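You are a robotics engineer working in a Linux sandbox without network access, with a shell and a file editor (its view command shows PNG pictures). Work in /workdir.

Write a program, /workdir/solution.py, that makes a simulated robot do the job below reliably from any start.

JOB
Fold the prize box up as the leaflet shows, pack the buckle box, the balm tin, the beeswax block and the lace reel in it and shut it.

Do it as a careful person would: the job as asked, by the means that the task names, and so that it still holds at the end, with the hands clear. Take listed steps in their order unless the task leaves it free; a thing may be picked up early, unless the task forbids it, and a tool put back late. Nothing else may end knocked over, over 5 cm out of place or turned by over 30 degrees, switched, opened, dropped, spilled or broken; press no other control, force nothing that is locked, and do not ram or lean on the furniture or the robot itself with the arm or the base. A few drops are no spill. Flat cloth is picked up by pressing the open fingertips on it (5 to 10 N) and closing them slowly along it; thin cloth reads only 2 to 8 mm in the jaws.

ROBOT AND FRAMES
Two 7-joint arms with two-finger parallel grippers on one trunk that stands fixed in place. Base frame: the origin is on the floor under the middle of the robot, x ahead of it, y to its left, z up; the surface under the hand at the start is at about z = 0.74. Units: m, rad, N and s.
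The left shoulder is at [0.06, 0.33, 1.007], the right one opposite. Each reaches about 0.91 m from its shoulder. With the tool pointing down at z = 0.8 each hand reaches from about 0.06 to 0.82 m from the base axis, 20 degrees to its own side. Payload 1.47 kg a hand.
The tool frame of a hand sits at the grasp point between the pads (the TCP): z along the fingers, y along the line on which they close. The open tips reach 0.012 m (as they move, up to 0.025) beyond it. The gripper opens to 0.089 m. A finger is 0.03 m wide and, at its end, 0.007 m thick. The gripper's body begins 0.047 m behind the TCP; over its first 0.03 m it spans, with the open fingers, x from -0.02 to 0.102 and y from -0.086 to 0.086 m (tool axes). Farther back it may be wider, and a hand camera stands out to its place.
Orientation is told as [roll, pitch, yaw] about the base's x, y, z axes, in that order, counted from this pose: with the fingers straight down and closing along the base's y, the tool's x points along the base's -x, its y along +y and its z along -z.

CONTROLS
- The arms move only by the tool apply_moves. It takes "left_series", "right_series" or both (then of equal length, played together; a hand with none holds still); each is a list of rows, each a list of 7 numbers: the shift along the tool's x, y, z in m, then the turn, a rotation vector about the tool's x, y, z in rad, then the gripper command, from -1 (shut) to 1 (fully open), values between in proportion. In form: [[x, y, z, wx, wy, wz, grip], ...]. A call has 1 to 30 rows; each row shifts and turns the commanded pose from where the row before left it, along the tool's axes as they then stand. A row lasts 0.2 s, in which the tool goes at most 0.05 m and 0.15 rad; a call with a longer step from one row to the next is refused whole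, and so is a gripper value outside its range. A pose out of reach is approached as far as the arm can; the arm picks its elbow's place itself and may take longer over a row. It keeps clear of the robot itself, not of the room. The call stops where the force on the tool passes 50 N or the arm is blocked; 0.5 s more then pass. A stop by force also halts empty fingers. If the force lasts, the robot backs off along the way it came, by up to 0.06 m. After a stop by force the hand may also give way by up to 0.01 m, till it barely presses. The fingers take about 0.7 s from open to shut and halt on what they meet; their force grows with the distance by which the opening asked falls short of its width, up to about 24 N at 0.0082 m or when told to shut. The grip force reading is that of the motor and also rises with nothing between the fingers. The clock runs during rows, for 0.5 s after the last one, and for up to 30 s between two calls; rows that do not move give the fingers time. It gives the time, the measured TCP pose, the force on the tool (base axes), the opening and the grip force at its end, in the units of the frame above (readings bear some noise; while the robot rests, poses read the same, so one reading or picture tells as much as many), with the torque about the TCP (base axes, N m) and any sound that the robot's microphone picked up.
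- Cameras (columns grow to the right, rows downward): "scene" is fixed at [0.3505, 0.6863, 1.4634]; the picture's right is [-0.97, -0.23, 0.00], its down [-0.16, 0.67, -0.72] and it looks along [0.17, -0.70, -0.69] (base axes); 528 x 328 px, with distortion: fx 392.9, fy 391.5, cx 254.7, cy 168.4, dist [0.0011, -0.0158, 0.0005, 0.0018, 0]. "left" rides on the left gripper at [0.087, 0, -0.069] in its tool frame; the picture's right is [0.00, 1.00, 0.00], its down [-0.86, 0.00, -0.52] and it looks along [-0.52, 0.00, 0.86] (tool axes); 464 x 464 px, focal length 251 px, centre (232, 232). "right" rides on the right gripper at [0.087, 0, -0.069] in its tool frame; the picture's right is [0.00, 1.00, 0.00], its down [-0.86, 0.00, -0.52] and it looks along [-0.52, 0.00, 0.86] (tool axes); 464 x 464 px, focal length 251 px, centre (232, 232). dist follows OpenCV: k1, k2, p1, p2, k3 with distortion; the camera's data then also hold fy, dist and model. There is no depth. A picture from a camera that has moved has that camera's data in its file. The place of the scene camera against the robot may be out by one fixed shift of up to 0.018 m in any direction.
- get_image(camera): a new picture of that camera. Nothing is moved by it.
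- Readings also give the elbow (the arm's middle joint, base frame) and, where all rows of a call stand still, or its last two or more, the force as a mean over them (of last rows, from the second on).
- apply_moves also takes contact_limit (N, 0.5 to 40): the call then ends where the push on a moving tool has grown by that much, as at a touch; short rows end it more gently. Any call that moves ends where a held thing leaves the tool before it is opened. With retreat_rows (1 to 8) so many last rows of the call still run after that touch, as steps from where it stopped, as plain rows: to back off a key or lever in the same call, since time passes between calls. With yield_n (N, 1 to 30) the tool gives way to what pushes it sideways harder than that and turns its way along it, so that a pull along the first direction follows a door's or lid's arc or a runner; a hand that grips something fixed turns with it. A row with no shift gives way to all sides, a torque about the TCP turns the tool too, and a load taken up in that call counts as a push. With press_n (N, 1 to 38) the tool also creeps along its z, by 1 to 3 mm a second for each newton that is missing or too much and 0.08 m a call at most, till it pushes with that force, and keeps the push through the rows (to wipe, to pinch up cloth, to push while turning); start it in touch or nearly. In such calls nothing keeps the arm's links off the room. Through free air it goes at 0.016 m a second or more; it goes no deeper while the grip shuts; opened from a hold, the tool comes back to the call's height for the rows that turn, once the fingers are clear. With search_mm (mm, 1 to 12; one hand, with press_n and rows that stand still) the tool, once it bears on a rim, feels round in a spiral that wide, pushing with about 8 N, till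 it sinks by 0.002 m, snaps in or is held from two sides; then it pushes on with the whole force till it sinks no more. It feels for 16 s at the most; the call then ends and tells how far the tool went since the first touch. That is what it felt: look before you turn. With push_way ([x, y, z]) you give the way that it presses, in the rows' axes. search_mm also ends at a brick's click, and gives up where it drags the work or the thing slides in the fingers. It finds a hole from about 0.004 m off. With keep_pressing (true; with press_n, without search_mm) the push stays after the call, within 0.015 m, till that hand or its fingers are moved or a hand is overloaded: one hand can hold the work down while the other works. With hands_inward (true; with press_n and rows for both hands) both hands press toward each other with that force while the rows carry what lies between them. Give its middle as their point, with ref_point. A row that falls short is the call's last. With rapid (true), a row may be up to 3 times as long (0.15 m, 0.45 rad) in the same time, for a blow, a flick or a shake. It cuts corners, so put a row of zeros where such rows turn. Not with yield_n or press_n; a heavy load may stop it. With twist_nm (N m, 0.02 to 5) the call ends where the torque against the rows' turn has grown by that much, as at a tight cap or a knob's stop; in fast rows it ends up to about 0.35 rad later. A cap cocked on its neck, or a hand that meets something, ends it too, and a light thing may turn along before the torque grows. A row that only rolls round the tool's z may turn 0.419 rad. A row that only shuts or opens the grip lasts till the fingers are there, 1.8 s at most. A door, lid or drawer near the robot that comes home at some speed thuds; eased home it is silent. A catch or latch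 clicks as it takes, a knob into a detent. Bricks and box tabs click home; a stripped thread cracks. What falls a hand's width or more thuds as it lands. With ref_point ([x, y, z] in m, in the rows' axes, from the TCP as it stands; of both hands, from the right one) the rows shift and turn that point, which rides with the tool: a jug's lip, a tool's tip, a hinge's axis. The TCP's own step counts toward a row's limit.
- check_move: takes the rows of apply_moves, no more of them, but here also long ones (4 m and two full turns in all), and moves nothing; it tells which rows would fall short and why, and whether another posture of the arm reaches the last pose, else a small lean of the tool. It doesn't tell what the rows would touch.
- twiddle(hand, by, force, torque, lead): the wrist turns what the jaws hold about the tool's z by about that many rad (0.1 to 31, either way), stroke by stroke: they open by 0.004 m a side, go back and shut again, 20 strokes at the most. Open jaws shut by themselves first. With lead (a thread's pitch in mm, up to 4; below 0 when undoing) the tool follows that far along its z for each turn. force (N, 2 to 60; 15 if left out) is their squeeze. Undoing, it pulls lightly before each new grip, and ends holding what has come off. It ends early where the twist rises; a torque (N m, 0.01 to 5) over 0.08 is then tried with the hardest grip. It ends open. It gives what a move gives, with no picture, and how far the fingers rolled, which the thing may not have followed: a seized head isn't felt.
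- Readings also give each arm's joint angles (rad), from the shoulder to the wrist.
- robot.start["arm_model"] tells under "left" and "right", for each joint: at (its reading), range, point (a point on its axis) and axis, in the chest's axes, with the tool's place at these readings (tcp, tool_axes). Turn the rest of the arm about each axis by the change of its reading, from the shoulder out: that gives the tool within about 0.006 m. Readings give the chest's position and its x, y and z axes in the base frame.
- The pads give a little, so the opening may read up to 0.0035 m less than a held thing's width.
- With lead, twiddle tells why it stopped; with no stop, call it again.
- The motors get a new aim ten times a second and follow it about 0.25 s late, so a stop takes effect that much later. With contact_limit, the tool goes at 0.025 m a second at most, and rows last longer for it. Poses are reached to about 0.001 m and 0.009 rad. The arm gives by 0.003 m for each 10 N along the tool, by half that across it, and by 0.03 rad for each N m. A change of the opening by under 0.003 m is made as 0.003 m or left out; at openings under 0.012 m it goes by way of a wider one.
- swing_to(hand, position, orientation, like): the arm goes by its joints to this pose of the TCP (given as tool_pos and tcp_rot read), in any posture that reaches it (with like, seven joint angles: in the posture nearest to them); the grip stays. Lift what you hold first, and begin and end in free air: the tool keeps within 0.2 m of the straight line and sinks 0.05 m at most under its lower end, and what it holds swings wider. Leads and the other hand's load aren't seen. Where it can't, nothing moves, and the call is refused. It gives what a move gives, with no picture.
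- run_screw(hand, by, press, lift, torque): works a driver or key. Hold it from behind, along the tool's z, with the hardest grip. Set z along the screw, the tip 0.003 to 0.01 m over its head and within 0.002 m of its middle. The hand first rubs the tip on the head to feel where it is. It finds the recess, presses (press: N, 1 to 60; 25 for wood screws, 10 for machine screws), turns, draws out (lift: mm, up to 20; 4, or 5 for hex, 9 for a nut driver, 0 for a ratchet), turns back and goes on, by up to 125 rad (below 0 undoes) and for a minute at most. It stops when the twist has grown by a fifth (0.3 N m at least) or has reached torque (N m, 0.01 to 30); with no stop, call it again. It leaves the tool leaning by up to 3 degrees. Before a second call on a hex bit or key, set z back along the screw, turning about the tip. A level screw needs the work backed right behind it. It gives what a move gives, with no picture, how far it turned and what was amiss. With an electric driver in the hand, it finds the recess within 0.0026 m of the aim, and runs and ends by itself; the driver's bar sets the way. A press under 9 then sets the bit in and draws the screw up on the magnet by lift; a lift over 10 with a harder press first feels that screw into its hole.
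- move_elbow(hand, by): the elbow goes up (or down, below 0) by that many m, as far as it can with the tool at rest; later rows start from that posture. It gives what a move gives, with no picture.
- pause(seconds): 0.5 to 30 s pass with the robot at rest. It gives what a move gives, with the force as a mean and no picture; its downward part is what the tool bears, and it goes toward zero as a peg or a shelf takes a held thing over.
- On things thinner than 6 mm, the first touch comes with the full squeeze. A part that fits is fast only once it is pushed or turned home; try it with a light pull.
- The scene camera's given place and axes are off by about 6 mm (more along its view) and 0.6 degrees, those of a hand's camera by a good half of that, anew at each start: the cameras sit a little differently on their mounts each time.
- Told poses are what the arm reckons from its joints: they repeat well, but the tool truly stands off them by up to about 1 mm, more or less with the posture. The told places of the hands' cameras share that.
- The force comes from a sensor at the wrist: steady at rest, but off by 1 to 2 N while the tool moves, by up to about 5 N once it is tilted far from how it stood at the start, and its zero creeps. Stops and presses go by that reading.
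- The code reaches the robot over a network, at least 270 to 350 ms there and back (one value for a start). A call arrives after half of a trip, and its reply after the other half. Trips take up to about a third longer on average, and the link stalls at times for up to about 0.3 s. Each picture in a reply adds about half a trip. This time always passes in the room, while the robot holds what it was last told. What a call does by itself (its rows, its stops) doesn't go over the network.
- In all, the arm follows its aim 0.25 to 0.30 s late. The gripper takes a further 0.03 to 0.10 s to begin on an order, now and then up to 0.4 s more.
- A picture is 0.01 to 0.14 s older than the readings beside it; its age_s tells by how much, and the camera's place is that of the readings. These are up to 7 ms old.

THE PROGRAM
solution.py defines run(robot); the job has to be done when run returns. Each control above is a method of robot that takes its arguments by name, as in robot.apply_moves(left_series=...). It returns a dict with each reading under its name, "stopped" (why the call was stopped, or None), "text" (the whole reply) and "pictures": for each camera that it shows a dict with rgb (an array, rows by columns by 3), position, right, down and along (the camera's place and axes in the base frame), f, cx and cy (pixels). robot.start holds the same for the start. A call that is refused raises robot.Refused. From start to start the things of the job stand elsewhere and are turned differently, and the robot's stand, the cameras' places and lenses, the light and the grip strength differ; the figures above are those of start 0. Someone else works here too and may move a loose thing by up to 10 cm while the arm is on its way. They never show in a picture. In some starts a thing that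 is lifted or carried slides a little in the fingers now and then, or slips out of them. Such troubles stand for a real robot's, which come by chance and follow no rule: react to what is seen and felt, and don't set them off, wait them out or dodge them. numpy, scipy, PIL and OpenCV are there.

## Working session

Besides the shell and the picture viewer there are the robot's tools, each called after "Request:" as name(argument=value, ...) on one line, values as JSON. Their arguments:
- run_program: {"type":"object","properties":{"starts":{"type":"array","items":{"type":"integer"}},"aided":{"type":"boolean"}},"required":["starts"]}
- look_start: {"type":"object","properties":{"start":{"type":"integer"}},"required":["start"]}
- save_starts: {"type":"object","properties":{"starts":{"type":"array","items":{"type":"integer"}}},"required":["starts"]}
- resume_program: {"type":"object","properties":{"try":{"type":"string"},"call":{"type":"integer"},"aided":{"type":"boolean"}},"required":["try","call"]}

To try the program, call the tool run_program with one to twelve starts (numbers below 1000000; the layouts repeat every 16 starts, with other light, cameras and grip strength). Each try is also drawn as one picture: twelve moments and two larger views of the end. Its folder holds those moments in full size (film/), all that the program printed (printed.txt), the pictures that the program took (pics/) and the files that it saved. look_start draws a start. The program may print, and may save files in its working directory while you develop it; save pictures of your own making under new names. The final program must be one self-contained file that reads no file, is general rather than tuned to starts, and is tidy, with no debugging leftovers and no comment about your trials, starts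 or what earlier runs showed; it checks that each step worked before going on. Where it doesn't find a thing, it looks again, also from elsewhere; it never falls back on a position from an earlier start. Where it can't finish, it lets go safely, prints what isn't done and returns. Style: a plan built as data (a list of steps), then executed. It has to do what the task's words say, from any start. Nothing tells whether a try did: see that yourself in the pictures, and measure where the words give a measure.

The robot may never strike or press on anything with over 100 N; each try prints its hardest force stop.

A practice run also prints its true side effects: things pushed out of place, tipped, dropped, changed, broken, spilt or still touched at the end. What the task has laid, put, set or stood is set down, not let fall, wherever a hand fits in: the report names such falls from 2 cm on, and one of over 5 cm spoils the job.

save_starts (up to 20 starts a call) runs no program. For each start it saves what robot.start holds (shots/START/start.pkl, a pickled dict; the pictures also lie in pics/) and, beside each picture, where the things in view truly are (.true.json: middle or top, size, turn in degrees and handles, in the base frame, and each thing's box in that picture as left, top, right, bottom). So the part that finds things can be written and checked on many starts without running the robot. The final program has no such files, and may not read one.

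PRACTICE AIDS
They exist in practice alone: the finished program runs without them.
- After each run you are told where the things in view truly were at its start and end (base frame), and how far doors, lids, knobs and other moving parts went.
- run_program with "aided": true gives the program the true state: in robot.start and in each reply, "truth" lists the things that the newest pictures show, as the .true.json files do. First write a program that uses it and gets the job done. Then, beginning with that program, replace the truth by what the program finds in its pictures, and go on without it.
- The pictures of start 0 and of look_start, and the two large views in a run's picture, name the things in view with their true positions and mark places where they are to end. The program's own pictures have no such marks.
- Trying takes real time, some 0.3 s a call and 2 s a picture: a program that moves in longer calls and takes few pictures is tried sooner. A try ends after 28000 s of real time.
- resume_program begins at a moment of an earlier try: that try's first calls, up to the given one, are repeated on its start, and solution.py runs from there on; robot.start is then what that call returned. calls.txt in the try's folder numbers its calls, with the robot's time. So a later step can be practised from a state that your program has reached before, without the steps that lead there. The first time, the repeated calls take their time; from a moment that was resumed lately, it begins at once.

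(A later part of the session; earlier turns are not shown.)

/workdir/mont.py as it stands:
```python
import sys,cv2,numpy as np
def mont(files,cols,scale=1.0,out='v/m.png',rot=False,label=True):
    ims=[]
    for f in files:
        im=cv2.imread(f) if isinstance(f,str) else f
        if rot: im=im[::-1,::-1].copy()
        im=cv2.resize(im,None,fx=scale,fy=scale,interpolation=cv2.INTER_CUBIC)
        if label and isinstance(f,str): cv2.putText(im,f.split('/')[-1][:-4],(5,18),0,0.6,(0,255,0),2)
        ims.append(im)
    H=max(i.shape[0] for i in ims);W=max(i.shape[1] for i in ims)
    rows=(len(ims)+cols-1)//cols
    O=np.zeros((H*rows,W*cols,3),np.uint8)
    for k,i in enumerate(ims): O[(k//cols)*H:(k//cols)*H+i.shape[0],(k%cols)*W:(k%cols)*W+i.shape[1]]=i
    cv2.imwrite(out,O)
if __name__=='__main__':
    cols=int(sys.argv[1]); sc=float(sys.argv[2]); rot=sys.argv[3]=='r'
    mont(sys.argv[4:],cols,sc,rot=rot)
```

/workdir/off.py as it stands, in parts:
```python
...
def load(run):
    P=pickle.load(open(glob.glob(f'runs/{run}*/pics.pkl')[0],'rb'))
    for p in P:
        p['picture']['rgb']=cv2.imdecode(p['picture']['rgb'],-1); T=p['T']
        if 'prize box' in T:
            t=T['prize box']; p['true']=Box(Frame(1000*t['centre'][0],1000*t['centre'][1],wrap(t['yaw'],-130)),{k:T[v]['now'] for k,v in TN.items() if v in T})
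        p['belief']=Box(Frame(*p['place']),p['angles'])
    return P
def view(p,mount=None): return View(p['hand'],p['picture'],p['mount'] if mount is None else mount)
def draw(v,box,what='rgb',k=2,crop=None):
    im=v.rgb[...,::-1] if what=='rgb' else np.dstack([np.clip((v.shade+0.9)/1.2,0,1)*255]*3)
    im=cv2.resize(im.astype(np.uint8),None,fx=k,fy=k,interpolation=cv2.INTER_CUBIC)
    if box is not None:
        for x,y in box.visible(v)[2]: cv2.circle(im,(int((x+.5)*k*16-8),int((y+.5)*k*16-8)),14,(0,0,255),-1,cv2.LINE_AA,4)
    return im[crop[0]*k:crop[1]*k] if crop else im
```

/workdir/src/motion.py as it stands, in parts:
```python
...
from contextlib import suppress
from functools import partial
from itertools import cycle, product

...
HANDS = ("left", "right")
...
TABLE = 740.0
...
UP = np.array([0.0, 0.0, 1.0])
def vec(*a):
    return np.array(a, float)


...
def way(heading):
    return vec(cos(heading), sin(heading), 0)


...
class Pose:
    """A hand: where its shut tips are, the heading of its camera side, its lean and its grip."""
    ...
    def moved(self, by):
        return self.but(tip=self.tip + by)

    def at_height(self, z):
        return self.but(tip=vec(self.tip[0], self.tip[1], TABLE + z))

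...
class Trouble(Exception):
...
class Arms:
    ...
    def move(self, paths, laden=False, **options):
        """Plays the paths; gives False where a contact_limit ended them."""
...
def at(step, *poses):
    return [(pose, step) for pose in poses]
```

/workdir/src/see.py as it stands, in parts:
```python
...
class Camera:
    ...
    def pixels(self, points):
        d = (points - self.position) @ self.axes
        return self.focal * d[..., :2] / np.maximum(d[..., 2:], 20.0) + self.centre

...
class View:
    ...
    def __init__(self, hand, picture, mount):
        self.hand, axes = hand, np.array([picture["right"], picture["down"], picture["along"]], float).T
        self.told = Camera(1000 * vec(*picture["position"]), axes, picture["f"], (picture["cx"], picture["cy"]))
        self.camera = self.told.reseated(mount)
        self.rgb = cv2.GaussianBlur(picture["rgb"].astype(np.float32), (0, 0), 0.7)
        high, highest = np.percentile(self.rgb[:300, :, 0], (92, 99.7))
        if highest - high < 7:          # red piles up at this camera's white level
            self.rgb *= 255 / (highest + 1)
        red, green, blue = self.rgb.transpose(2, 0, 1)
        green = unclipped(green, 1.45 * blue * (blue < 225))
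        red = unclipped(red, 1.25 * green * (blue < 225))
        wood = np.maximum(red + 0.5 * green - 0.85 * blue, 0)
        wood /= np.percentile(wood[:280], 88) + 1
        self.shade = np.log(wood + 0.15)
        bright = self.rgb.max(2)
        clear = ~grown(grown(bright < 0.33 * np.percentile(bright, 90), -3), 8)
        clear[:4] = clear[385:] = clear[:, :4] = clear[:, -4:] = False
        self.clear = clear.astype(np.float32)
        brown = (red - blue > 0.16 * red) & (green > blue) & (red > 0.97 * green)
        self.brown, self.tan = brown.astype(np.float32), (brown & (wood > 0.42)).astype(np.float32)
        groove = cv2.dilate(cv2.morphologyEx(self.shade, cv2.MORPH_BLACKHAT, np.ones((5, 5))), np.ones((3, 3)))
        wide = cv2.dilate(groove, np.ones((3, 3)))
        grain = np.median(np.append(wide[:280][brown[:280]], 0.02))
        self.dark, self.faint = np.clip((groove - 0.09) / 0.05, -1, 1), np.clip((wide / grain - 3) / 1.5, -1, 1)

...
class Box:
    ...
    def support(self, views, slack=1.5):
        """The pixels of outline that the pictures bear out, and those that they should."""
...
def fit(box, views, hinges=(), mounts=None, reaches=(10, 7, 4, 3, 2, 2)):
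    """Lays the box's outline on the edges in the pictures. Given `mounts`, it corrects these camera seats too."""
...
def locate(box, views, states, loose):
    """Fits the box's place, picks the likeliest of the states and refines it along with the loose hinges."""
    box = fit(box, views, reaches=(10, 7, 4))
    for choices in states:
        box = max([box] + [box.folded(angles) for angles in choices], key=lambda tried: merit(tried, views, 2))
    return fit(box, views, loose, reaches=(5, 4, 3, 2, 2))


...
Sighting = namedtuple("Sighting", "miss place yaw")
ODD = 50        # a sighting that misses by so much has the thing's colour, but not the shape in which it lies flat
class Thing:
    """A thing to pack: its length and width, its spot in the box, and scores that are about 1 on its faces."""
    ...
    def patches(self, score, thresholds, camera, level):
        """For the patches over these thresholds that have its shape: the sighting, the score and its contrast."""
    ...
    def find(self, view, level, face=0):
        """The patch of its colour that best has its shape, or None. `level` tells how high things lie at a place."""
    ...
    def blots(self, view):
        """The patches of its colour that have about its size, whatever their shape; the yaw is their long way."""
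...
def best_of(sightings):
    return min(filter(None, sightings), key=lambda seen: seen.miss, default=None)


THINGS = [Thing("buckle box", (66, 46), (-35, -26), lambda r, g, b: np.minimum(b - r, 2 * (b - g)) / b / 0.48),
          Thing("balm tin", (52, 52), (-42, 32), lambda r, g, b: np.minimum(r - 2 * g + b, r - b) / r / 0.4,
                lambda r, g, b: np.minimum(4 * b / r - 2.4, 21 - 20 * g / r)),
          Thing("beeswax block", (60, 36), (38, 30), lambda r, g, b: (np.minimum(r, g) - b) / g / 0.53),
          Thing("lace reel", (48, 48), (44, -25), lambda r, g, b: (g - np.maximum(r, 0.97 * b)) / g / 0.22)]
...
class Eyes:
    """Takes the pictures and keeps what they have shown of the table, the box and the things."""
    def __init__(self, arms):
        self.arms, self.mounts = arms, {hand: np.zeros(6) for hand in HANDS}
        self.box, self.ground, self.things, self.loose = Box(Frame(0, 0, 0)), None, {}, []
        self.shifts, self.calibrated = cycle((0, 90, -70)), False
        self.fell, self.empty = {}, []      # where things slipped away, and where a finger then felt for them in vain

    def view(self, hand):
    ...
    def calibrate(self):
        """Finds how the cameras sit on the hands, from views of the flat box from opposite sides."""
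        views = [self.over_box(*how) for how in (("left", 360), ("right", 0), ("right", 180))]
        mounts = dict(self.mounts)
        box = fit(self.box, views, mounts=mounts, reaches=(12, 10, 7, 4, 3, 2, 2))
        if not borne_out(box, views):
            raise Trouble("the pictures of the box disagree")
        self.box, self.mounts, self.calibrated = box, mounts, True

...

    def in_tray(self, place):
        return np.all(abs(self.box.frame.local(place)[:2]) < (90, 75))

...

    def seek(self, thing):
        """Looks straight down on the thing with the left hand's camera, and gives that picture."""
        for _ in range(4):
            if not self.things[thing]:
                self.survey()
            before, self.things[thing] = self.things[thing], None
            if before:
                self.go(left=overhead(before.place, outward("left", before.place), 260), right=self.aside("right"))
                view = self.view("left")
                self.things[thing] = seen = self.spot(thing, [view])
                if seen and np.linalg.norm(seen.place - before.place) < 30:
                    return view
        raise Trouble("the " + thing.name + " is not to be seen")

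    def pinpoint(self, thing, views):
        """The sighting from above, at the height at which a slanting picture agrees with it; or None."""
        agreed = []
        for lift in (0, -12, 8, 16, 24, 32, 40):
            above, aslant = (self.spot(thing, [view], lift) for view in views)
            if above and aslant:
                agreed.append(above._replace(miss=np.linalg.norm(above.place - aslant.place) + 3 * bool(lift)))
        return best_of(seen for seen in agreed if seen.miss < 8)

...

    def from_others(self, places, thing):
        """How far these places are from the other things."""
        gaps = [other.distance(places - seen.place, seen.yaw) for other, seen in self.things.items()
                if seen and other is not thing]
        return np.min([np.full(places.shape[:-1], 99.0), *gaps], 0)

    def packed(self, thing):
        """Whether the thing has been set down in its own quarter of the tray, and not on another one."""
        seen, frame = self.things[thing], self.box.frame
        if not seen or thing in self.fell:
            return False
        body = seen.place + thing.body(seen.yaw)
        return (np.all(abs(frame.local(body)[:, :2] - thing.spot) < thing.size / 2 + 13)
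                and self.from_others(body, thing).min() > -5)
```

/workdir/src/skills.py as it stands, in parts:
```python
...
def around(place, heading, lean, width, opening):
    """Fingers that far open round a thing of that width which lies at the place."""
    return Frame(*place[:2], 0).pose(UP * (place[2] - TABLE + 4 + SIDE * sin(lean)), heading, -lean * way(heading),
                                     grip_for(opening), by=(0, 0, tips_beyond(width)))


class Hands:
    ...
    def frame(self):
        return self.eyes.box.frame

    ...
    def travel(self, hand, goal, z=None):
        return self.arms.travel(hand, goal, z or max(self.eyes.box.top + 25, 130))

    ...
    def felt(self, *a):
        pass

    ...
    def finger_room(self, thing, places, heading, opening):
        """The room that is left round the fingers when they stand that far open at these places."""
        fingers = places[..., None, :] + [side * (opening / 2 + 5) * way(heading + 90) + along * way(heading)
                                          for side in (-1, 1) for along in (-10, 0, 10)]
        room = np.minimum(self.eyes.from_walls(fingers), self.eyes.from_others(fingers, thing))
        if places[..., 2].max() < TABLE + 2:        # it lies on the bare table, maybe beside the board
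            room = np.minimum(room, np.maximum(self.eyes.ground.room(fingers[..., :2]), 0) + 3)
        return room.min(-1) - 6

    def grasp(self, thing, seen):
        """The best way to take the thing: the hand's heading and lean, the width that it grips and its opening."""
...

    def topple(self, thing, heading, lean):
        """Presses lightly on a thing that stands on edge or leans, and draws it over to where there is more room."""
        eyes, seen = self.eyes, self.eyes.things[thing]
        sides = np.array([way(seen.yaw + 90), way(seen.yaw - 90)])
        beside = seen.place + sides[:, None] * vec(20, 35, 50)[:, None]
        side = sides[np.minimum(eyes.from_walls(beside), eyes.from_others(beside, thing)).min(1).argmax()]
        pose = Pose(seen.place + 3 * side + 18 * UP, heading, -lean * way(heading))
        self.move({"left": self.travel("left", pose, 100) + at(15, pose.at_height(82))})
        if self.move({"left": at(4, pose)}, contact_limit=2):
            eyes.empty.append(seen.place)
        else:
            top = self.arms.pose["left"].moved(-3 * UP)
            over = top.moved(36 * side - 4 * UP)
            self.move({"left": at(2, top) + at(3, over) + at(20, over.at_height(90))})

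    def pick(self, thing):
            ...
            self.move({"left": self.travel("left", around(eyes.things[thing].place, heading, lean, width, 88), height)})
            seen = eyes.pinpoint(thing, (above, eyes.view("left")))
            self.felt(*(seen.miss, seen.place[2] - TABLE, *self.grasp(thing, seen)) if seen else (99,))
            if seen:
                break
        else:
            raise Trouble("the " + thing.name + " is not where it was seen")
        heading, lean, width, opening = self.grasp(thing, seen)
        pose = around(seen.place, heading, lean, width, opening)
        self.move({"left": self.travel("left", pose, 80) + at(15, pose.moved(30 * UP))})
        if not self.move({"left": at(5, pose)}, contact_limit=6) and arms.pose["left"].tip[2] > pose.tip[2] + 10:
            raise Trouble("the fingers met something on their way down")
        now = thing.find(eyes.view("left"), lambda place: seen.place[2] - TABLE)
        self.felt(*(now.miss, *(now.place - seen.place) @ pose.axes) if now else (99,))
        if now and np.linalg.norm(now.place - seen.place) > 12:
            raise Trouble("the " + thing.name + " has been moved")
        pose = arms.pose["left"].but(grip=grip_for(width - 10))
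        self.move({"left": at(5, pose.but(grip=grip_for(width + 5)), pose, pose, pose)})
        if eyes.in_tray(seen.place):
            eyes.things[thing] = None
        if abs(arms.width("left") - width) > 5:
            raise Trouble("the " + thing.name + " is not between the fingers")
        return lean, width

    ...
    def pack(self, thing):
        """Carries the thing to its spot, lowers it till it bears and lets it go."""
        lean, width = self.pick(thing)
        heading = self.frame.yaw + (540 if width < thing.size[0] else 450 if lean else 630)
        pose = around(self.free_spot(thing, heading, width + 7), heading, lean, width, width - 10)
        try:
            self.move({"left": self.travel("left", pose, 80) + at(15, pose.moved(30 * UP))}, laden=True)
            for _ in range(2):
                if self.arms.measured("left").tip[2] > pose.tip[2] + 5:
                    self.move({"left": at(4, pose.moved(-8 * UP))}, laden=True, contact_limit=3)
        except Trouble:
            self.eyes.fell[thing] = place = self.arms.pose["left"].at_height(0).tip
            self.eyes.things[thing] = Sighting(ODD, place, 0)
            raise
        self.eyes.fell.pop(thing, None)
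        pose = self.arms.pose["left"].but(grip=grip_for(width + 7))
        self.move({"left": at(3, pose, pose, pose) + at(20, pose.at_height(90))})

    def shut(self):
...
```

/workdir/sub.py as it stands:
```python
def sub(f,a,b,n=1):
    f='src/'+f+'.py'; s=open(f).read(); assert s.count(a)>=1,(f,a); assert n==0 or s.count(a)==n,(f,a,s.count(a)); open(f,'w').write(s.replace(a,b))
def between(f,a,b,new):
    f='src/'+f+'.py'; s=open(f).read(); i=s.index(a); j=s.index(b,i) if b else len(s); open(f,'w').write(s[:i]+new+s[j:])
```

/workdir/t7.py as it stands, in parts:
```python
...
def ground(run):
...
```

```bash
cd /workdir && for s in 87 95; do echo == $s; sed -n '/^\[12\]/,$p' runs/070_start$s/moves.txt | cut -c1-150 | grep -v " go t=\|let_go\|withdraw\|unwind" | sed -n '18,56p'; done
```

```text
== 87
347 pack t=872.2 L(-42,33,80) e1 w68 box(2,1) -0/0 
  look 353 t=897 [ 446. -145. -180.] s=0.99/962 err(-2.7,-0.8,0.0)
    true balm tin [-67. -33.  47.] tilt 37 yaw 42
356 pick t=907.4 L(-67,-31,81) e1 w88 box(3,1) -0/0 
    felt 99.0
360 pick t=917.0 L(-67,-34,150) e1 w88 box(3,1) -0/0 
    felt 5.1 43.0 435.0 0.0 52.0 76.0
362 pick t=920.0 L(-67,-34,75) e0 w76 box(3,1) -0/0 
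363 pick t=922.3 L(-67,-34,44) e1 w76 box(3,1) -0/0 
    felt 99.0
365 pick t=924.8 L(-68,-34,45) e1 w42 lF(-1,0,1) box(10,-1) -0/0 
  look 372 t=950 [ 437. -144. -180.] s=0.95/794 err(-1.8,-0.4,0.1) RW=99/93
    true balm tin [-70. -29.  48.] tilt 41 yaw 43
375 pick t=958.4 L(-70,-28,81) e1 w89 box(2,0) -0/0 
    felt 99.0
379 pick t=965.4 L(-71,-30,149) e1 w88 box(2,0) -0/0 
    felt 99.0
383 pick t=972.1 L(-71,-29,150) e0 w88 box(2,0) -0/0 
    felt 4.0 35.0 435.0 0.0 52.0 76.0
385 pick t=976.0 L(-70,-31,66) e1 w76 box(2,0) -0/0 
386 pick t=978.1 L(-70,-31,36) e1 w76 box(2,0) -0/0 
    felt 99.0
388 pick t=980.6 L(-70,-31,37) e1 w43 box(7,-1) -0/0 
  look 394 t=1004 [ 430. -143. -180.] s=0.97/794 err(-2.3,-0.3,-0.0) RW=102/93
    true balm tin [-74. -26.  49.] tilt 49 yaw 49
397 pick t=1012.7 L(-73,-25,80) e0 w88 box(2,0) 0/0 
    felt 99.0
401 pick t=1019.8 L(-74,-27,150) e1 w88 box(2,0) 0/0 
    felt 99.0
405 pick t=1026.7 L(-74,-27,150) e0 w88 box(2,0) 0/0 
    felt 99.0
  look 412 t=1048 [ 430. -143. -180.] s=0.96/805 err(-2.2,-0.3,-0.0) RW=101/93
    true balm tin [-74. -26.  49.] tilt 49 yaw 49
415 pick t=1054.8 L(-74,-24,80) e0 w88 box(2,0) 0/0 
    felt 99.0
419 pick t=1061.8 L(-74,-26,150) e1 w88 box(2,0) 0/0 
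    felt 99.0
423 pick t=1068.5 L(-74,-26,151) e1 w88 box(2,0) 0/0 
    felt 99.0
== 95
359 pack t=932.9 L(-41,32,79) e1 w68 box(-1,1) -0/0 
  look 365 t=958 [ 364.  -58. -181.] s=0.99/1124 err(0.8,-0.2,0.2)
    true balm tin [-53.  45.  13.] tilt 180 yaw -123
368 pick t=969.7 L(-53,46,81) e1 w88 box(-1,0) -0/0 
    felt 5.8 3.0 450.0 0.0 52.0 76.0
370 pick t=973.2 L(-57,47,40) e6 w79 lF(-2,-2,7) box(-1,0) -0/0 
371 pick t=975.3 L(-54,46,16) e12 w76 box(21,-0) -0/0 LBE=88 stopped in row 6 (left hand): touch
  look 378 t=1005 [ 340.  -57. -181.] s=0.99/826 err(2.7,0.1,-0.4)
    true balm tin [-53.  46.  13.] tilt 180 yaw -124
381 pick t=1017.4 L(-53,46,80) e0 w88 box(-3,-0) 0/0 
    felt 7.4 3.0 450.0 0.0 52.0 76.0
383 pick t=1020.7 L(-57,46,39) e6 w78 lF(-2,-2,7) box(-3,-0) 0/0 
384 pick t=1022.8 L(-53,46,15) e11 w76 lF(-0,-1,1) box(21,2) -1/0 stopped in row 6 (left hand): touch
  look 390 t=1050 [ 317.  -58. -182.] s=1.00/749 err(2.2,-0.3,-0.2)
391 pinch t=1057.3 L(-0,-74,17) e1 w36 R(-29,422,200) e0 box(-2,0) 0/0 
392 pinch t=1059.2 L(0,-73,18) e0 w10 box(-2,0) 0/0 
393 slide t=1060.9 L(-39,-76,18) e0 w10 box(-44,-3) 2/0 
394 unpinch t=1063.2 L(-0,-74,75) e1 w36 box(-2,0) 0/0 
  look 397 t=1068 [ 358.  -56. -180.] s=0.99/1107 err(1.7,-0.3,-0.1)
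    true balm tin [-54.  46.  13.] tilt 180 yaw -123
400 pick t=1078.1 L(-54,47,81) e1 w88 box(-2,0) 0/0 
    felt 7.1 3.0 450.0 0.0 52.0 76.0
402 pick t=1081.3 L(-57,47,39) e7 w78 lF(-3,-1,7) box(-2,0) 0/0 
403 pick t=1082.9 L(-60,48,36) e32 w77 box(10,0) -1/0 stopped in row 3 (left hand): touch
  look 409 t=1110 [ 346.  -56. -181.] s=0.99/981 err(1.7,-0.2,0.3)
    true balm tin [-53.  47.  13.] tilt 180 yaw -123
412 pick t=1121.3 L(-53,47,80) e0 w88 box(-2,0) -0/0 
    felt 6.7 3.0 450.0 0.0 52.0 76.0
414 pick t=1124.9 L(-53,47,34) e1 w76 box(1,0) -0/0 
415 pick t=1127.0 L(-53,47,4) e1 w76 box(1,0) -0/0 
    felt 99.0
417 pick t=1134.3 L(-53,48,5) e1 w55 box(13,2) 1/0 LBE=86 
418 pack t=1136.6 L(-43,32,34) e1 w55 lF(-0,0,-2) box(22,-14) -0/1 
419 pack t=1139.4 L(-42,33,5) e9 w55 box(23,-13) -0/0 stopped in row 10 (left hand): touch
420 pack t=1142.1 L(-42,32,90) e0 w59 box(23,-13) -0/0 
  look 423 t=1147 [ 322.  -42. -181.] s=1.00/864 err(1.2,0.2,0.1) RW=91/94
424 pinch t=1154.4 L(-0,-73,18) e0 w36 R(-15,438,200) e0 box(-1,-0) -0/0 
425 pinch t=1156.3 L(-0,-73,18) e0 w10 box(-1,-0) -0/0 
426 slide t=1157.8 L(-36,-77,19) e1 w10 box(-38,-3) 1/0 
```

```bash
cd /workdir && cat > t46.py <<'E'
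exec(open('off.py').read())
A=load('070_start88'); th=THINGS[1]
P=[p for p in A if p['step']==A[-1]['step']]
c=1000*np.array(P[-1]['T'][th.name]['centre']); ims=[]
for p in P:
    t=p['T'][th.name]; v=view(p); c=1000*np.array(t['centre']); px=v.camera.pixels(c)
    if t['tilt']>100 and 10<px[0]<454 and 10<px[1]<380:
        pure=th.colours[1](*v.rgb.transpose(2,0,1)+4)
        print(p['n'],p['by'][1],px.round(),c,[(round(float(s.miss),1),round(float(np.linalg.norm(s.place[:2]-c[:2]))),round(float(h),2),round(float(k),2)) for s,h,k in th.patches(pure,(.45,.65,.85),v.camera,lambda q:0)])
        if len(ims)<6: ims+= [draw(v,None,k=1),np.dstack([(pure.clip(0,1)*255).astype(np.uint8)]*3)]
mont(ims,4)
E
python t46.py | head -20; sed -n '/^\[12\]/,$p' runs/070_start88/moves.txt | cut -c1-150 | grep -v " go t=\|let_go\|withdraw\|unwind" | sed -n '1,30p'
```

```text
367 seek [125.  80.] [680. 149. 757.] []
369 seek [228. 113.] [680. 149. 757.] []
371 survey [165. 305.] [680. 149. 757.] []
372 survey [375. 304.] [680. 149. 757.] []
374 survey [140. 164.] [680. 149. 757.] []
375 survey [429. 162.] [680. 149. 757.] []
378 seek [258. 109.] [680. 149. 757.] []
380 survey [236. 304.] [680. 149. 757.] []
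381 survey [447. 303.] [680. 149. 757.] []
385 survey [237. 164.] [680. 149. 757.] []
395 survey [205. 305.] [680. 149. 757.] []
396 survey [416. 305.] [680. 149. 757.] []
398 survey [195. 164.] [680. 149. 757.] []
401 survey [165. 304.] [680. 149. 757.] []
402 survey [375. 305.] [680. 149. 757.] []
404 survey [141. 164.] [680. 149. 757.] []
405 survey [428. 162.] [680. 149. 757.] []
407 seek [255. 109.] [680. 149. 757.] []
409 survey [236. 305.] [680. 149. 757.] []
410 survey [446. 305.] [680. 149. 757.] []
[12] pack the balm tin (call 349) q28,-8,-17,126,-3,62,100 q20,-19,13,136,-4,51,38
    true balm tin [-181. -416.   22.] tilt 0 yaw 10
352 pick t=903.7 L(-183,-417,81) e1 w88 box(1,1) 0/0 
    felt 1.0 12.0 405.0 0.0 52.0 76.0
354 pick t=906.9 L(-182,-417,43) e0 w76 box(1,1) 0/0 
355 pick t=909.0 L(-182,-417,13) e0 w76 box(1,1) 0/0 
    felt 1.5 -1.7 0.1 0.0
357 pick t=911.7 L(-183,-417,14) e0 w52 box(1,1) 0/0 
358 pack t=914.5 L(-98,-147,80) e0 w68 box(1,1) 0/0 
  look 365 t=936 [ 490.  -57. -182.] s=0.98/933 err(-1.1,-0.3,-0.3)
    true balm tin [-182. -213.   17.] tilt 164 yaw 67
  look 393 t=1006 [ 490.  -56. -182.] s=0.97/933 err(-1.2,-0.6,-0.3)
    true balm tin [-182. -213.   17.] tilt 164 yaw 67
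  look 427 t=1084 [ 490.  -56. -182.] s=0.98/957 err(-1.4,-0.6,-0.3)
    true balm tin [-181. -213.   17.] tilt 164 yaw 67
  look 460 t=1161 [ 490.  -57. -182.] s=0.98/961 err(-1.1,-0.4,-0.3)
    true balm tin [-182. -213.   17.] tilt 164 yaw 67
  look 495 t=1234 [ 490.  -57. -182.] s=0.97/932 err(-1.2,-0.5,-0.2)
    true balm tin [-182. -213.   17.] tilt 164 yaw 67
  look 532 t=1318 [ 490.  -57. -182.] s=0.97/922 err(-1.2,-0.4,-0.3)
    true balm tin [-181. -213.   17.] tilt 164 yaw 67
  look 566 t=1386 [ 490.  -57. -182.] s=0.97/922 err(-1.1,-0.5,-0.2)
    true balm tin [-182. -213.   17.] tilt 164 yaw 67
```

View /workdir/v/m.png

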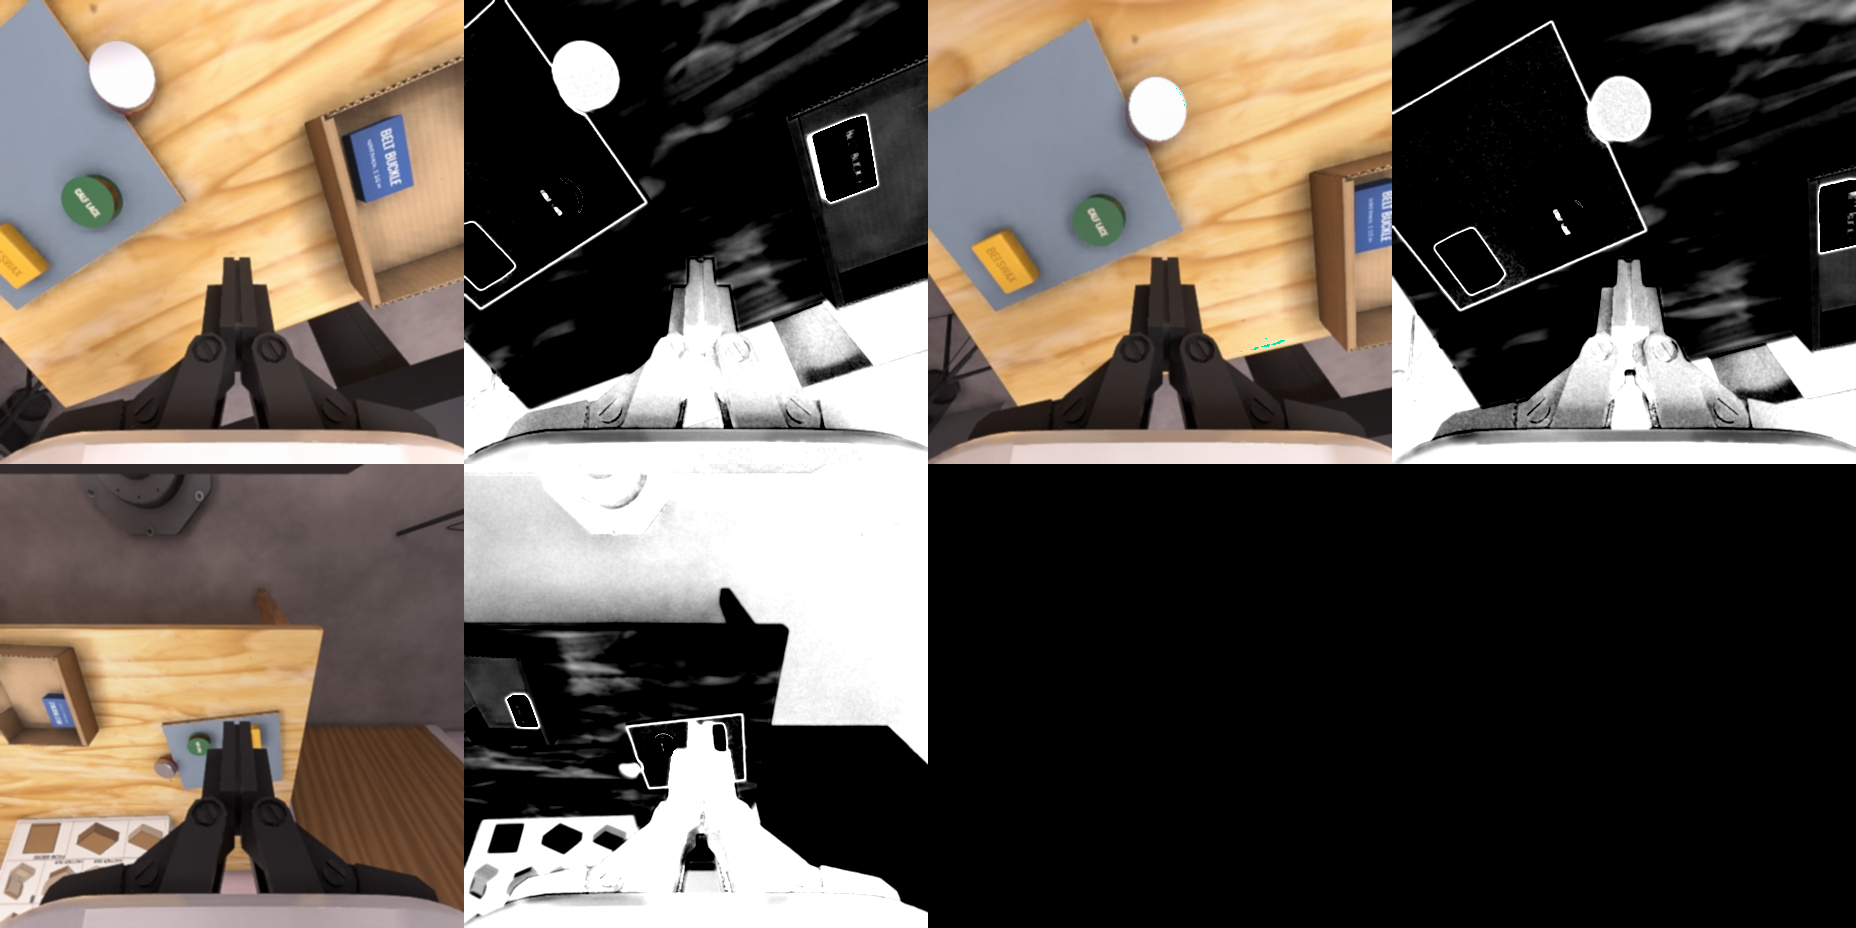

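```bash
cd /workdir && cat > ed.py <<'E'
from sub import *
sub('see','''THINGS = [Thing("buckle box"''','''def bare_metal(red, green, blue):
    """Scores the tin's underside; thin lines of that colour are only seams between other colours."""
    return cv2.morphologyEx(np.minimum(4 * blue / red - 2.4, 21 - 20 * green / red), cv2.MORPH_OPEN, np.ones((6, 6)))


THINGS = [Thing("buckle box"''')
sub('see','''/ r / 0.4,
                lambda r, g, b: np.minimum(4 * b / r - 2.4, 21 - 20 * g / r)),''','''/ r / 0.4, bare_metal),''')
sub('see','np.ones((6, 6))','np.ones((5, 5))')
sub('see','''        self.fell, self.empty = {}, []      # where things slipped away, and where a finger then felt for them in vain
''','''        self.handled, self.fell = {}, set()     # where the hand last had each thing, and which of them slipped away
        self.empty = []                         # where a finger felt for one in vain
''')
sub('see','''(("left", 360), ("right", 0), ("right", 180))''','''(("left", 540), ("left", 360), ("right", 0), ("right", 180))''')
between('see','    def in_tray(self, place):','    def seek(','''    def in_tray(self, place, margin=0):
        return np.all(abs(self.box.frame.local(place)[:2]) < vec(90, 75) + margin)

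    def level(self, place):
        """How high a thing lies there: on the box's floor, on the board or on the table."""
        return 3 if self.in_tray(place) else 12 if self.ground.room(place[:2]) < 0 else 0

    def spot(self, thing, views, height=None):
        """The best sighting of the thing, if it lies that high; once it has been handled, it may lie any way up."""
        level = self.level if height is None else lambda place: height
        seen = best_of(thing.find(view, level) for view in views)
        if seen or thing not in self.handled:
            return seen
        others = [thing.find(view, level, face) for view in views for face in range(1, len(thing.colours))]
        others += [blot for view in views for blot in thing.blots(view)
                   if all(np.linalg.norm(blot.place - place) > 25 for place in self.empty)]
        return best_of(seen for seen in others if seen and np.linalg.norm(seen.place - self.handled[thing]) < 280)

''')
between('see','        for lift in (0, -12','    def from_others(','''        for height in (None, 0, 12, *range(6, 61, 6) * (thing in self.handled)):
            above, aslant = (self.spot(thing, [view], height) for view in views)
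            if above and aslant and max(above.miss, aslant.miss) < ODD:
                agreed.append(above._replace(miss=np.linalg.norm(above.place - aslant.place) + 3 * (height is not None)))
        return best_of(seen for seen in agreed if seen.miss < 9)

    def from_walls(self, places, inside=True):
        """How far these places are from the tray's walls and its open lid, on that side of them or above."""
        local = self.box.frame.local(places)
        flat = local[..., :2]
        beside = ((89, 69) - abs(flat - (0, 2))).min(-1) if inside else (abs(flat - (0, 82)) - (94, 161)).max(-1)
        return np.where(local[..., 2] > 45, np.maximum(beside, 9), beside)

''')
sub('see','(None, 0, 12, *range(6, 61, 6) * (thing in self.handled))','(None, *(range(0, 61, 6) if thing in self.handled else (0, 12)))')
sub('see','''        if not seen or thing in self.fell:
            return False''','''        if not seen or seen.miss > ODD or thing in self.fell:
            return False''')
sub('motion','from functools import partial\n','')
sub('skills','''        room = np.minimum(self.eyes.from_walls(fingers), self.eyes.from_others(fingers, thing))
''','''        room = np.minimum(self.eyes.from_walls(fingers, self.eyes.in_tray(places)), self.eyes.from_others(fingers, thing))
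''')
sub('see','abs(self.box.frame.local(place)[:2]) < vec','abs(self.box.frame.local(place)[..., :2]) < vec')
between('skills','    def topple(','        pose = around(seen.place, heading, lean, width, opening)','''    def nudge(self, thing, heading, lean):
        """Presses lightly on a thing that leans, stands on edge or is hemmed in, and draws it to where there is room."""
        eyes, seen = self.eyes, self.eyes.things[thing]
        if seen.miss > ODD:
            shifts = np.array([36 * way(seen.yaw + angle) for angle in (90, -90)])
        else:
            shifts = np.array([far * way(angle) for angle in range(0, 360, 15) for far in (18, 27, 36)])
        ends = seen.place + shifts
        room = np.minimum(eyes.from_walls(ends, eyes.in_tray(seen.place, 10)), eyes.from_others(ends, thing))
        pose = Pose(seen.place + 18 * UP, heading, -lean * way(heading))
        self.move({"left": self.travel("left", pose, 100) + at(15, pose.at_height(82))})
        if self.move({"left": at(4, pose)}, contact_limit=2):
            eyes.empty.append(seen.place)
            return
        top = self.arms.pose["left"].moved(-3 * UP)
        end = top.moved(shifts[room.argmax()] - 4 * UP * (top.tip[2] > seen.place[2] + 26))
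        self.move({"left": at(2, top) + at(3, end) + at(20, end.at_height(90))})
        eyes.handled[thing] = end.at_height(0).tip

    def pick(self, thing):
        """Takes the thing between the left fingers; gives their lean and its width."""
        arms, eyes = self.arms, self.eyes
        for height in (80, 150, 150):
            above, seen = eyes.seek(thing), None
            heading, lean, width, _ = self.grasp(thing, eyes.things[thing])
            if eyes.things[thing].miss > ODD:
                break
            self.move({"left": self.travel("left", around(eyes.things[thing].place, heading, lean, width, 88), height)})
            seen = eyes.pinpoint(thing, (above, eyes.view("left")))
            self.felt(*(seen.miss, seen.place[2] - TABLE, *self.grasp(thing, seen)) if seen else (99,))
            if seen:
                heading, lean, width, opening = self.grasp(thing, seen)
                break
        if not seen or self.finger_room(thing, seen.place, heading, opening) < -4:
            self.nudge(thing, heading, lean)
            raise Trouble("the " + thing.name + " could not be taken as it lay")
''')
sub('skills','''        if eyes.in_tray(seen.place):
            eyes.things[thing] = None
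''','''        eyes.handled[thing] = seen.place
        if eyes.in_tray(seen.place):
            eyes.things[thing] = None
''')
sub('skills','''        except Trouble:
            self.eyes.fell[thing] = place = self.arms.pose["left"].at_height(0).tip
            self.eyes.things[thing] = Sighting(ODD, place, 0)
            raise
        self.eyes.fell.pop(thing, None)
''','''        except Trouble:
            self.eyes.fell.add(thing)
            raise
        finally:
            self.eyes.handled[thing] = place = self.arms.pose["left"].at_height(0).tip
            self.eyes.things[thing] = Sighting(ODD + 1, place, 0)
        self.eyes.fell.discard(thing)
''')
E
python ed.py && sed -n '/def pick/,/def shut/p' src/skills.py
```

```text
    def pick(self, thing):
        """Takes the thing between the left fingers; gives their lean and its width."""
        arms, eyes = self.arms, self.eyes
        for height in (80, 150, 150):
            above, seen = eyes.seek(thing), None
            heading, lean, width, _ = self.grasp(thing, eyes.things[thing])
            if eyes.things[thing].miss > ODD:
                break
            self.move({"left": self.travel("left", around(eyes.things[thing].place, heading, lean, width, 88), height)})
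            seen = eyes.pinpoint(thing, (above, eyes.view("left")))
            self.felt(*(seen.miss, seen.place[2] - TABLE, *self.grasp(thing, seen)) if seen else (99,))
            if seen:
                heading, lean, width, opening = self.grasp(thing, seen)
                break
        if not seen or self.finger_room(thing, seen.place, heading, opening) < -4:
            self.nudge(thing, heading, lean)
            raise Trouble("the " + thing.name + " could not be taken as it lay")
        pose = around(seen.place, heading, lean, width, opening)
        self.move({"left": self.travel("left", pose, 80) + at(15, pose.moved(30 * UP))})
        if not self.move({"left": at(5, pose)}, contact_limit=6) and arms.pose["left"].tip[2] > pose.tip[2] + 10:
            raise Trouble("the fingers met something on their way down")
        now = thing.find(eyes.view("left"), lambda place: seen.place[2] - TABLE)
        self.felt(*(now.miss, *(now.place - seen.place) @ pose.axes) if now else (99,))
        if now and np.linalg.norm(now.place - seen.place) > 12:
            raise Trouble("the " + thing.name + " has been moved")
        pose = arms.pose["left"].but(grip=grip_for(width - 10))
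        self.move({"left": at(5, pose.but(grip=grip_for(width + 5)), pose, pose, pose)})
        eyes.handled[thing] = seen.place
        if eyes.in_tray(seen.place):
            eyes.things[thing] = None
        if abs(arms.width("left") - width) > 5:
            raise Trouble("the " + thing.name + " is not between the fingers")
        return lean, width

    def free_spot(self, thing, heading, opening):
        """The thing's spot in the tray, shifted a little if it or the fingers lack room there."""
        shifts = np.array(list(product(range(-8, 9), range(-8, 9), [0])))
        spots = self.frame.point(shifts + (*thing.spot, 3))
        body = spots[:, None] + thing.body(self.frame.yaw)
        room = np.min([self.eyes.from_walls(body).min(1) - 7, self.eyes.from_others(body, thing).min(1),
                       self.finger_room(thing, spots, heading, opening)], 0)
        return spots[(np.minimum(room, 4) - 0.1 * np.linalg.norm(shifts, axis=1)).argmax()]

    def pack(self, thing):
        """Carries the thing to its spot, lowers it till it bears and lets it go."""
        lean, width = self.pick(thing)
        heading = self.frame.yaw + (540 if width < thing.size[0] else 450 if lean else 630)
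        pose = around(self.free_spot(thing, heading, width + 7), heading, lean, width, width - 10)
        try:
            self.move({"left": self.travel("left", pose, 80) + at(15, pose.moved(30 * UP))}, laden=True)
            for _ in range(2):
                if self.arms.measured("left").tip[2] > pose.tip[2] + 5:
                    self.move({"left": at(4, pose.moved(-8 * UP))}, laden=True, contact_limit=3)
        except Trouble:
            self.eyes.fell.add(thing)
            raise
        finally:
            self.eyes.handled[thing] = place = self.arms.pose["left"].at_height(0).tip
            self.eyes.things[thing] = Sighting(ODD + 1, place, 0)
        self.eyes.fell.discard(thing)
        pose = self.arms.pose["left"].but(grip=grip_for(width + 7))
        self.move({"left": at(3, pose, pose, pose) + at(20, pose.at_height(90))})

    def shut(self):
```

```bash
cd /workdir && cat > t47.py <<'E'
exec(open('off.py').read())
A=load(sys.argv[1]); P=[p for p in A if 'calibrate' in p['by']][-3:]
m={p['hand']:p['mount'] for p in P}; print(m,[p['hand'] for p in P])
V=[view(p) for p in P]; b=fit(P[0]['belief'],V,mounts=m,reaches=(12,10,7,4,3,2,2)); print(m,b.frame.place,P[0]['true'].frame.place,[b.support([v],2) for v in V])
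mont([draw(v,b) for v in V],3,.7)
E
python t47.py 070_start86
```

```text
{'left': array([ 0.5, -0.4,  0.3,  0. ,  0.1,  0. ]), 'right': array([-0.5, -0.3,  0.3, -0.1,  0.2, -0. ])} ['left', 'right', 'right']
{'left': array([-1.3,  1. ,  2.1, -0.1,  0.1, -0.2]), 'right': array([ 1.5,  0.5,  1.5, -0.1,  0. ,  0.2])} [ 393.  -296.8  -79.4] [ 392. -297.  -79.] [(np.float64(164.4920687689574), np.float64(669.6147021003399)), (np.float64(1070.6324076077772), np.float64(1159.5031397352705)), (np.float64(1050.8056572696466), np.float64(1129.4829267973428))]
```

View /workdir/v/m.png

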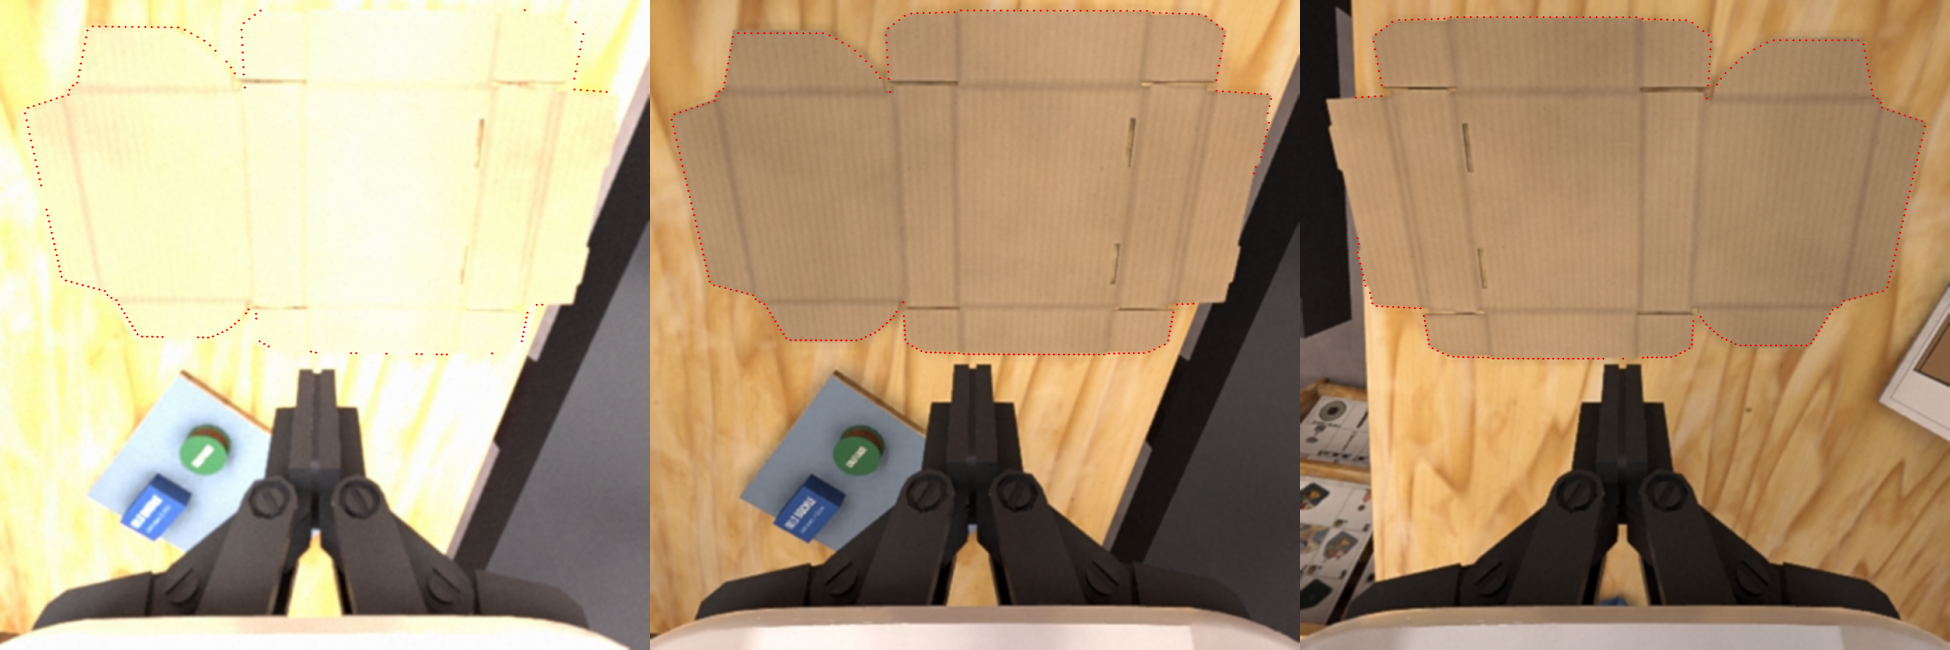

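```bash
cd /workdir && cat > t48.py <<'E'
exec(open('off.py').read())
R=[]
for d in sorted(glob.glob('runs/0[5-7]*/pics.pkl')):
    try: P=pickle.load(open(d,'rb'))
    except Exception: continue
    P=[p for p in P if 'calibrate' in p.get('by',[])][-3:]
    if len(P)<3: continue
    o=[]
    for p in P:
        im=cv2.imdecode(p['picture']['rgb'],-1); o.append((np.median(im[40:200,100:360],(0,1)).astype(int).tolist()))
    R.append((d.split('/')[1],o))
for r in sorted(R,key=lambda r:-r[1][0][2])[:7]: print('L',*r)
for r in sorted(R,key=lambda r:-r[1][1][2])[:7]: print('R',*r)
print(len(R),len({r[0][4:] for r in R}))
S=[]
for d in glob.glob('shots/*/start.pkl'):
    s=pickle.load(open(d,'rb'))
    for h in HANDS:
        im=s['pictures'][h]['rgb']; S.append((round(float(im.mean()),0),round(float((im[:280,:,1]>245).mean()),2),d.split('/')[1],h))
print(len(S),sorted(S)[-14:],sorted(S)[:5],np.percentile([s[0] for s in S],[5,25,50,75,95]))
E
python t48.py; ls runs/070_start86/pics | head -5
```

```text
L 070_start86 [[255, 255, 217], [185, 149, 111], [174, 140, 104]]
L 067_start73 [[255, 233, 181], [213, 170, 133], [201, 159, 124]]
L 067_start79 [[255, 231, 176], [235, 194, 149], [255, 215, 166]]
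L 065_start1025 [[255, 217, 169], [191, 149, 118], [186, 145, 114]]
L 070_start92 [[253, 213, 165], [183, 145, 108], [173, 137, 101]]
L 067_start74 [[227, 208, 164], [233, 184, 134], [237, 187, 137]]
L 057_start28 [[242, 202, 163], [208, 181, 148], [225, 195, 159]]
R 054_start28 [[215, 180, 146], [242, 212, 174], [214, 186, 152]]
R 065_start1004 [[251, 198, 147], [245, 204, 159], [239, 198, 153]]
R 070_start88 [[206, 168, 133], [234, 190, 154], [226, 183, 148]]
R 067_start79 [[255, 231, 176], [235, 194, 149], [255, 215, 166]]
R 057_start28 [[242, 202, 163], [208, 181, 148], [225, 195, 159]]
R 065_start1055 [[200, 168, 129], [230, 189, 145], [223, 184, 140]]
R 059_start32 [[224, 189, 151], [213, 177, 144], [206, 171, 138]]
61 55
152 [(163.0, 0.0, '1034', 'right'), (163.0, 0.0, '1039', 'right'), (164.0, 0.03, '1008', 'right'), (166.0, 0.02, '12', 'left'), (166.0, 0.19, '5', 'left'), (167.0, 0.0, '1018', 'right'), (167.0, 0.06, '1004', 'left'), (168.0, 0.06, '1053', 'right'), (170.0, 0.0, '12', 'right'), (170.0, 0.25, '8', 'right'), (173.0, 0.1, '1014', 'left'), (175.0, 0.0, '1004', 'right'), (178.0, 0.08, '1002', 'right'), (185.0, 0.07, '1036', 'right')] [(103.0, 0.0, '1017', 'right'), (104.0, 0.0, '13', 'right'), (106.0, 0.0, '1006', 'right'), (106.0, 0.0, '1035', 'left'), (106.0, 0.0, '13', 'left')] [114.  125.  135.5 150.  167. ]
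000_left.json
000_left.png
000_right.json
000_right.png
000_scene.json
```

```bash
cd /workdir && cat > ed.py <<'E'
from sub import *
sub('see','''(("left", 540), ("left", 360), ("right", 0), ("right", 180))''','''(("left", 360), ("right", 0), ("right", 180))''')
sub('skills','''            self.move({"left": self.travel("left", around(eyes.things[thing].place, heading, lean, width, 88), height)})
''','''            aslant = around(eyes.things[thing].place, arms.pose["left"].heading, lean, width, 88)
            self.move({"left": self.travel("left", aslant, height)})
''')
sub('skills','seen.place + 18 * UP','seen.place + 16 * UP')
E
python ed.py; cat > t49.py <<'E'
exec(open('off.py').read())
from multiprocessing import Pool
class G:
    def room(self,p): return 10
def one(run):
    try: P=load(run)
    except Exception as e: return []
    out=[]; P=[p for p in P if p['step']=='pack the lace reel' and p['by'][1]=='over_box'][-1:]
    for p in P:
        e=Eyes(None); e.ground=G(); v=view(p); e.box=locate(p['belief'],[v],(),p['loose'])
        e.handled={t:e.box.frame.origin for t in THINGS}
        e.things={t:e.spot(t,[v]) for t in THINGS}
        o=[]
        for t in THINGS:
            s=e.things[t]
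            if not s: o.append(None); continue
            body=s.place+t.body(s.yaw)
            o.append((round(float(s.miss),1),round(float((abs(e.box.frame.local(body)[:,:2]-t.spot)-t.size/2).max())),round(float(e.from_others(body,t).min()))))
        out.append((run,o))
    return out
runs=[r[5:] for r in sorted(sum([glob.glob(f'runs/{a}_*') for a in sys.argv[1:]],[]))]
for r in sum(Pool(2).map(one,runs),[]): print(*r)
E
python t49.py 065 067 070; python t46.py | head -4
```

```text
065_start1025 [(0.6, 1, 9), (0.9, 1, 7), (1.4, 4, 14), (0.3, 2, 13)]
065_start1034 [(0.6, 3, 12), (0.8, 1, 11), (1.4, 2, 13), (0.4, 1, 11)]
065_start1055 [(0.7, 3, 10), (0.7, 2, 8), (1.4, 2, 14), (0.3, 2, 13)]
065_start1056 [(0.7, 4, 14), (0.8, 1, 12), (1.3, 3, 11), (0.4, 2, 10)]
065_start50 [(0.6, 2, 11), (0.8, 1, 9), (1.8, 1, 14), (0.4, 2, 13)]
065_start51 [(0.6, 2, 9), (0.7, 2, 8), (0.9, 2, 14), (0.4, 2, 13)]
065_start52 [(0.7, 3, 8), (0.9, 2, 7), (0.8, 3, 14), (0.3, 2, 12)]
065_start53 [(0.7, 5, 11), (0.9, 5, 9), (0.9, 5, 13), (0.4, 4, 12)]
065_start57 [(0.7, 1, 10), (0.8, 0, 8), (1.0, 2, 14), (0.4, 1, 13)]
065_start61 [(0.5, 6, 15), (0.7, 1, 15), (0.8, 2, 15), (0.4, 1, 14)]
065_start70 [(0.7, 3, 10), (0.9, 3, 8), (0.7, 3, 13), (0.4, 3, 11)]
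067_start74 [(0.8, 3, 10), (1.0, 2, 9), (2.7, 2, 21), (51.0, 129, 61)]
067_start76 [(0.7, 2, 11), (0.8, 1, 10), (3.0, 3, 14), (0.3, 1, 13)]
067_start77 [(0.7, 1, 11), (0.7, 1, 9), (1.2, 6, 16), (0.4, 2, 15)]
067_start78 [(0.7, 3, 9), (0.9, 2, 7), (0.8, 4, 15), (0.4, 1, 13)]
067_start79 [(0.6, 4, 11), (0.9, 5, 10), (2.1, 6, 14), (0.3, 4, 13)]
067_start80 [(0.7, 3, 10), (0.8, 1, 9), (0.8, 2, 14), (0.3, 2, 13)]
067_start81 [(0.7, 4, 6), (0.9, 4, 2), (0.7, 2, 13), (0.4, 1, 10)]
067_start83 [(0.5, 2, 9), (0.7, 2, 7), (1.9, 2, 14), (0.4, 1, 12)]
070_start73 [(0.6, 1, 12), (0.8, 2, 10), (1.1, 1, 12), (0.4, 1, 10)]
070_start85 [(0.6, 4, 15), (0.7, 6, 14), (0.7, 2, 13), (0.4, 1, 12)]
070_start94 [(0.5, 2, 10), (0.8, 1, 9), (0.8, 2, 12), (0.6, 1, 11)]
367 seek [125.  80.] [680. 149. 757.] [(1.8, 5, 1.11, 1.39), (1.8, 5, 1.14, 1.42), (1.6, 5, 1.17, 1.44)]
369 seek [228. 113.] [680. 149. 757.] [(1.8, 2, 0.95, 1.05), (1.7, 2, 0.95, 1.05), (1.6, 2, 0.95, 1.02)]
371 survey [165. 305.] [680. 149. 757.] []
372 survey [375. 304.] [680. 149. 757.] [(3.4, 18, 1.24, 1.51), (3.9, 18, 1.24, 1.49)]Exception ignored on flushing sys.stdout:
BrokenPipeError: [Errno 32] Broken pipe
```

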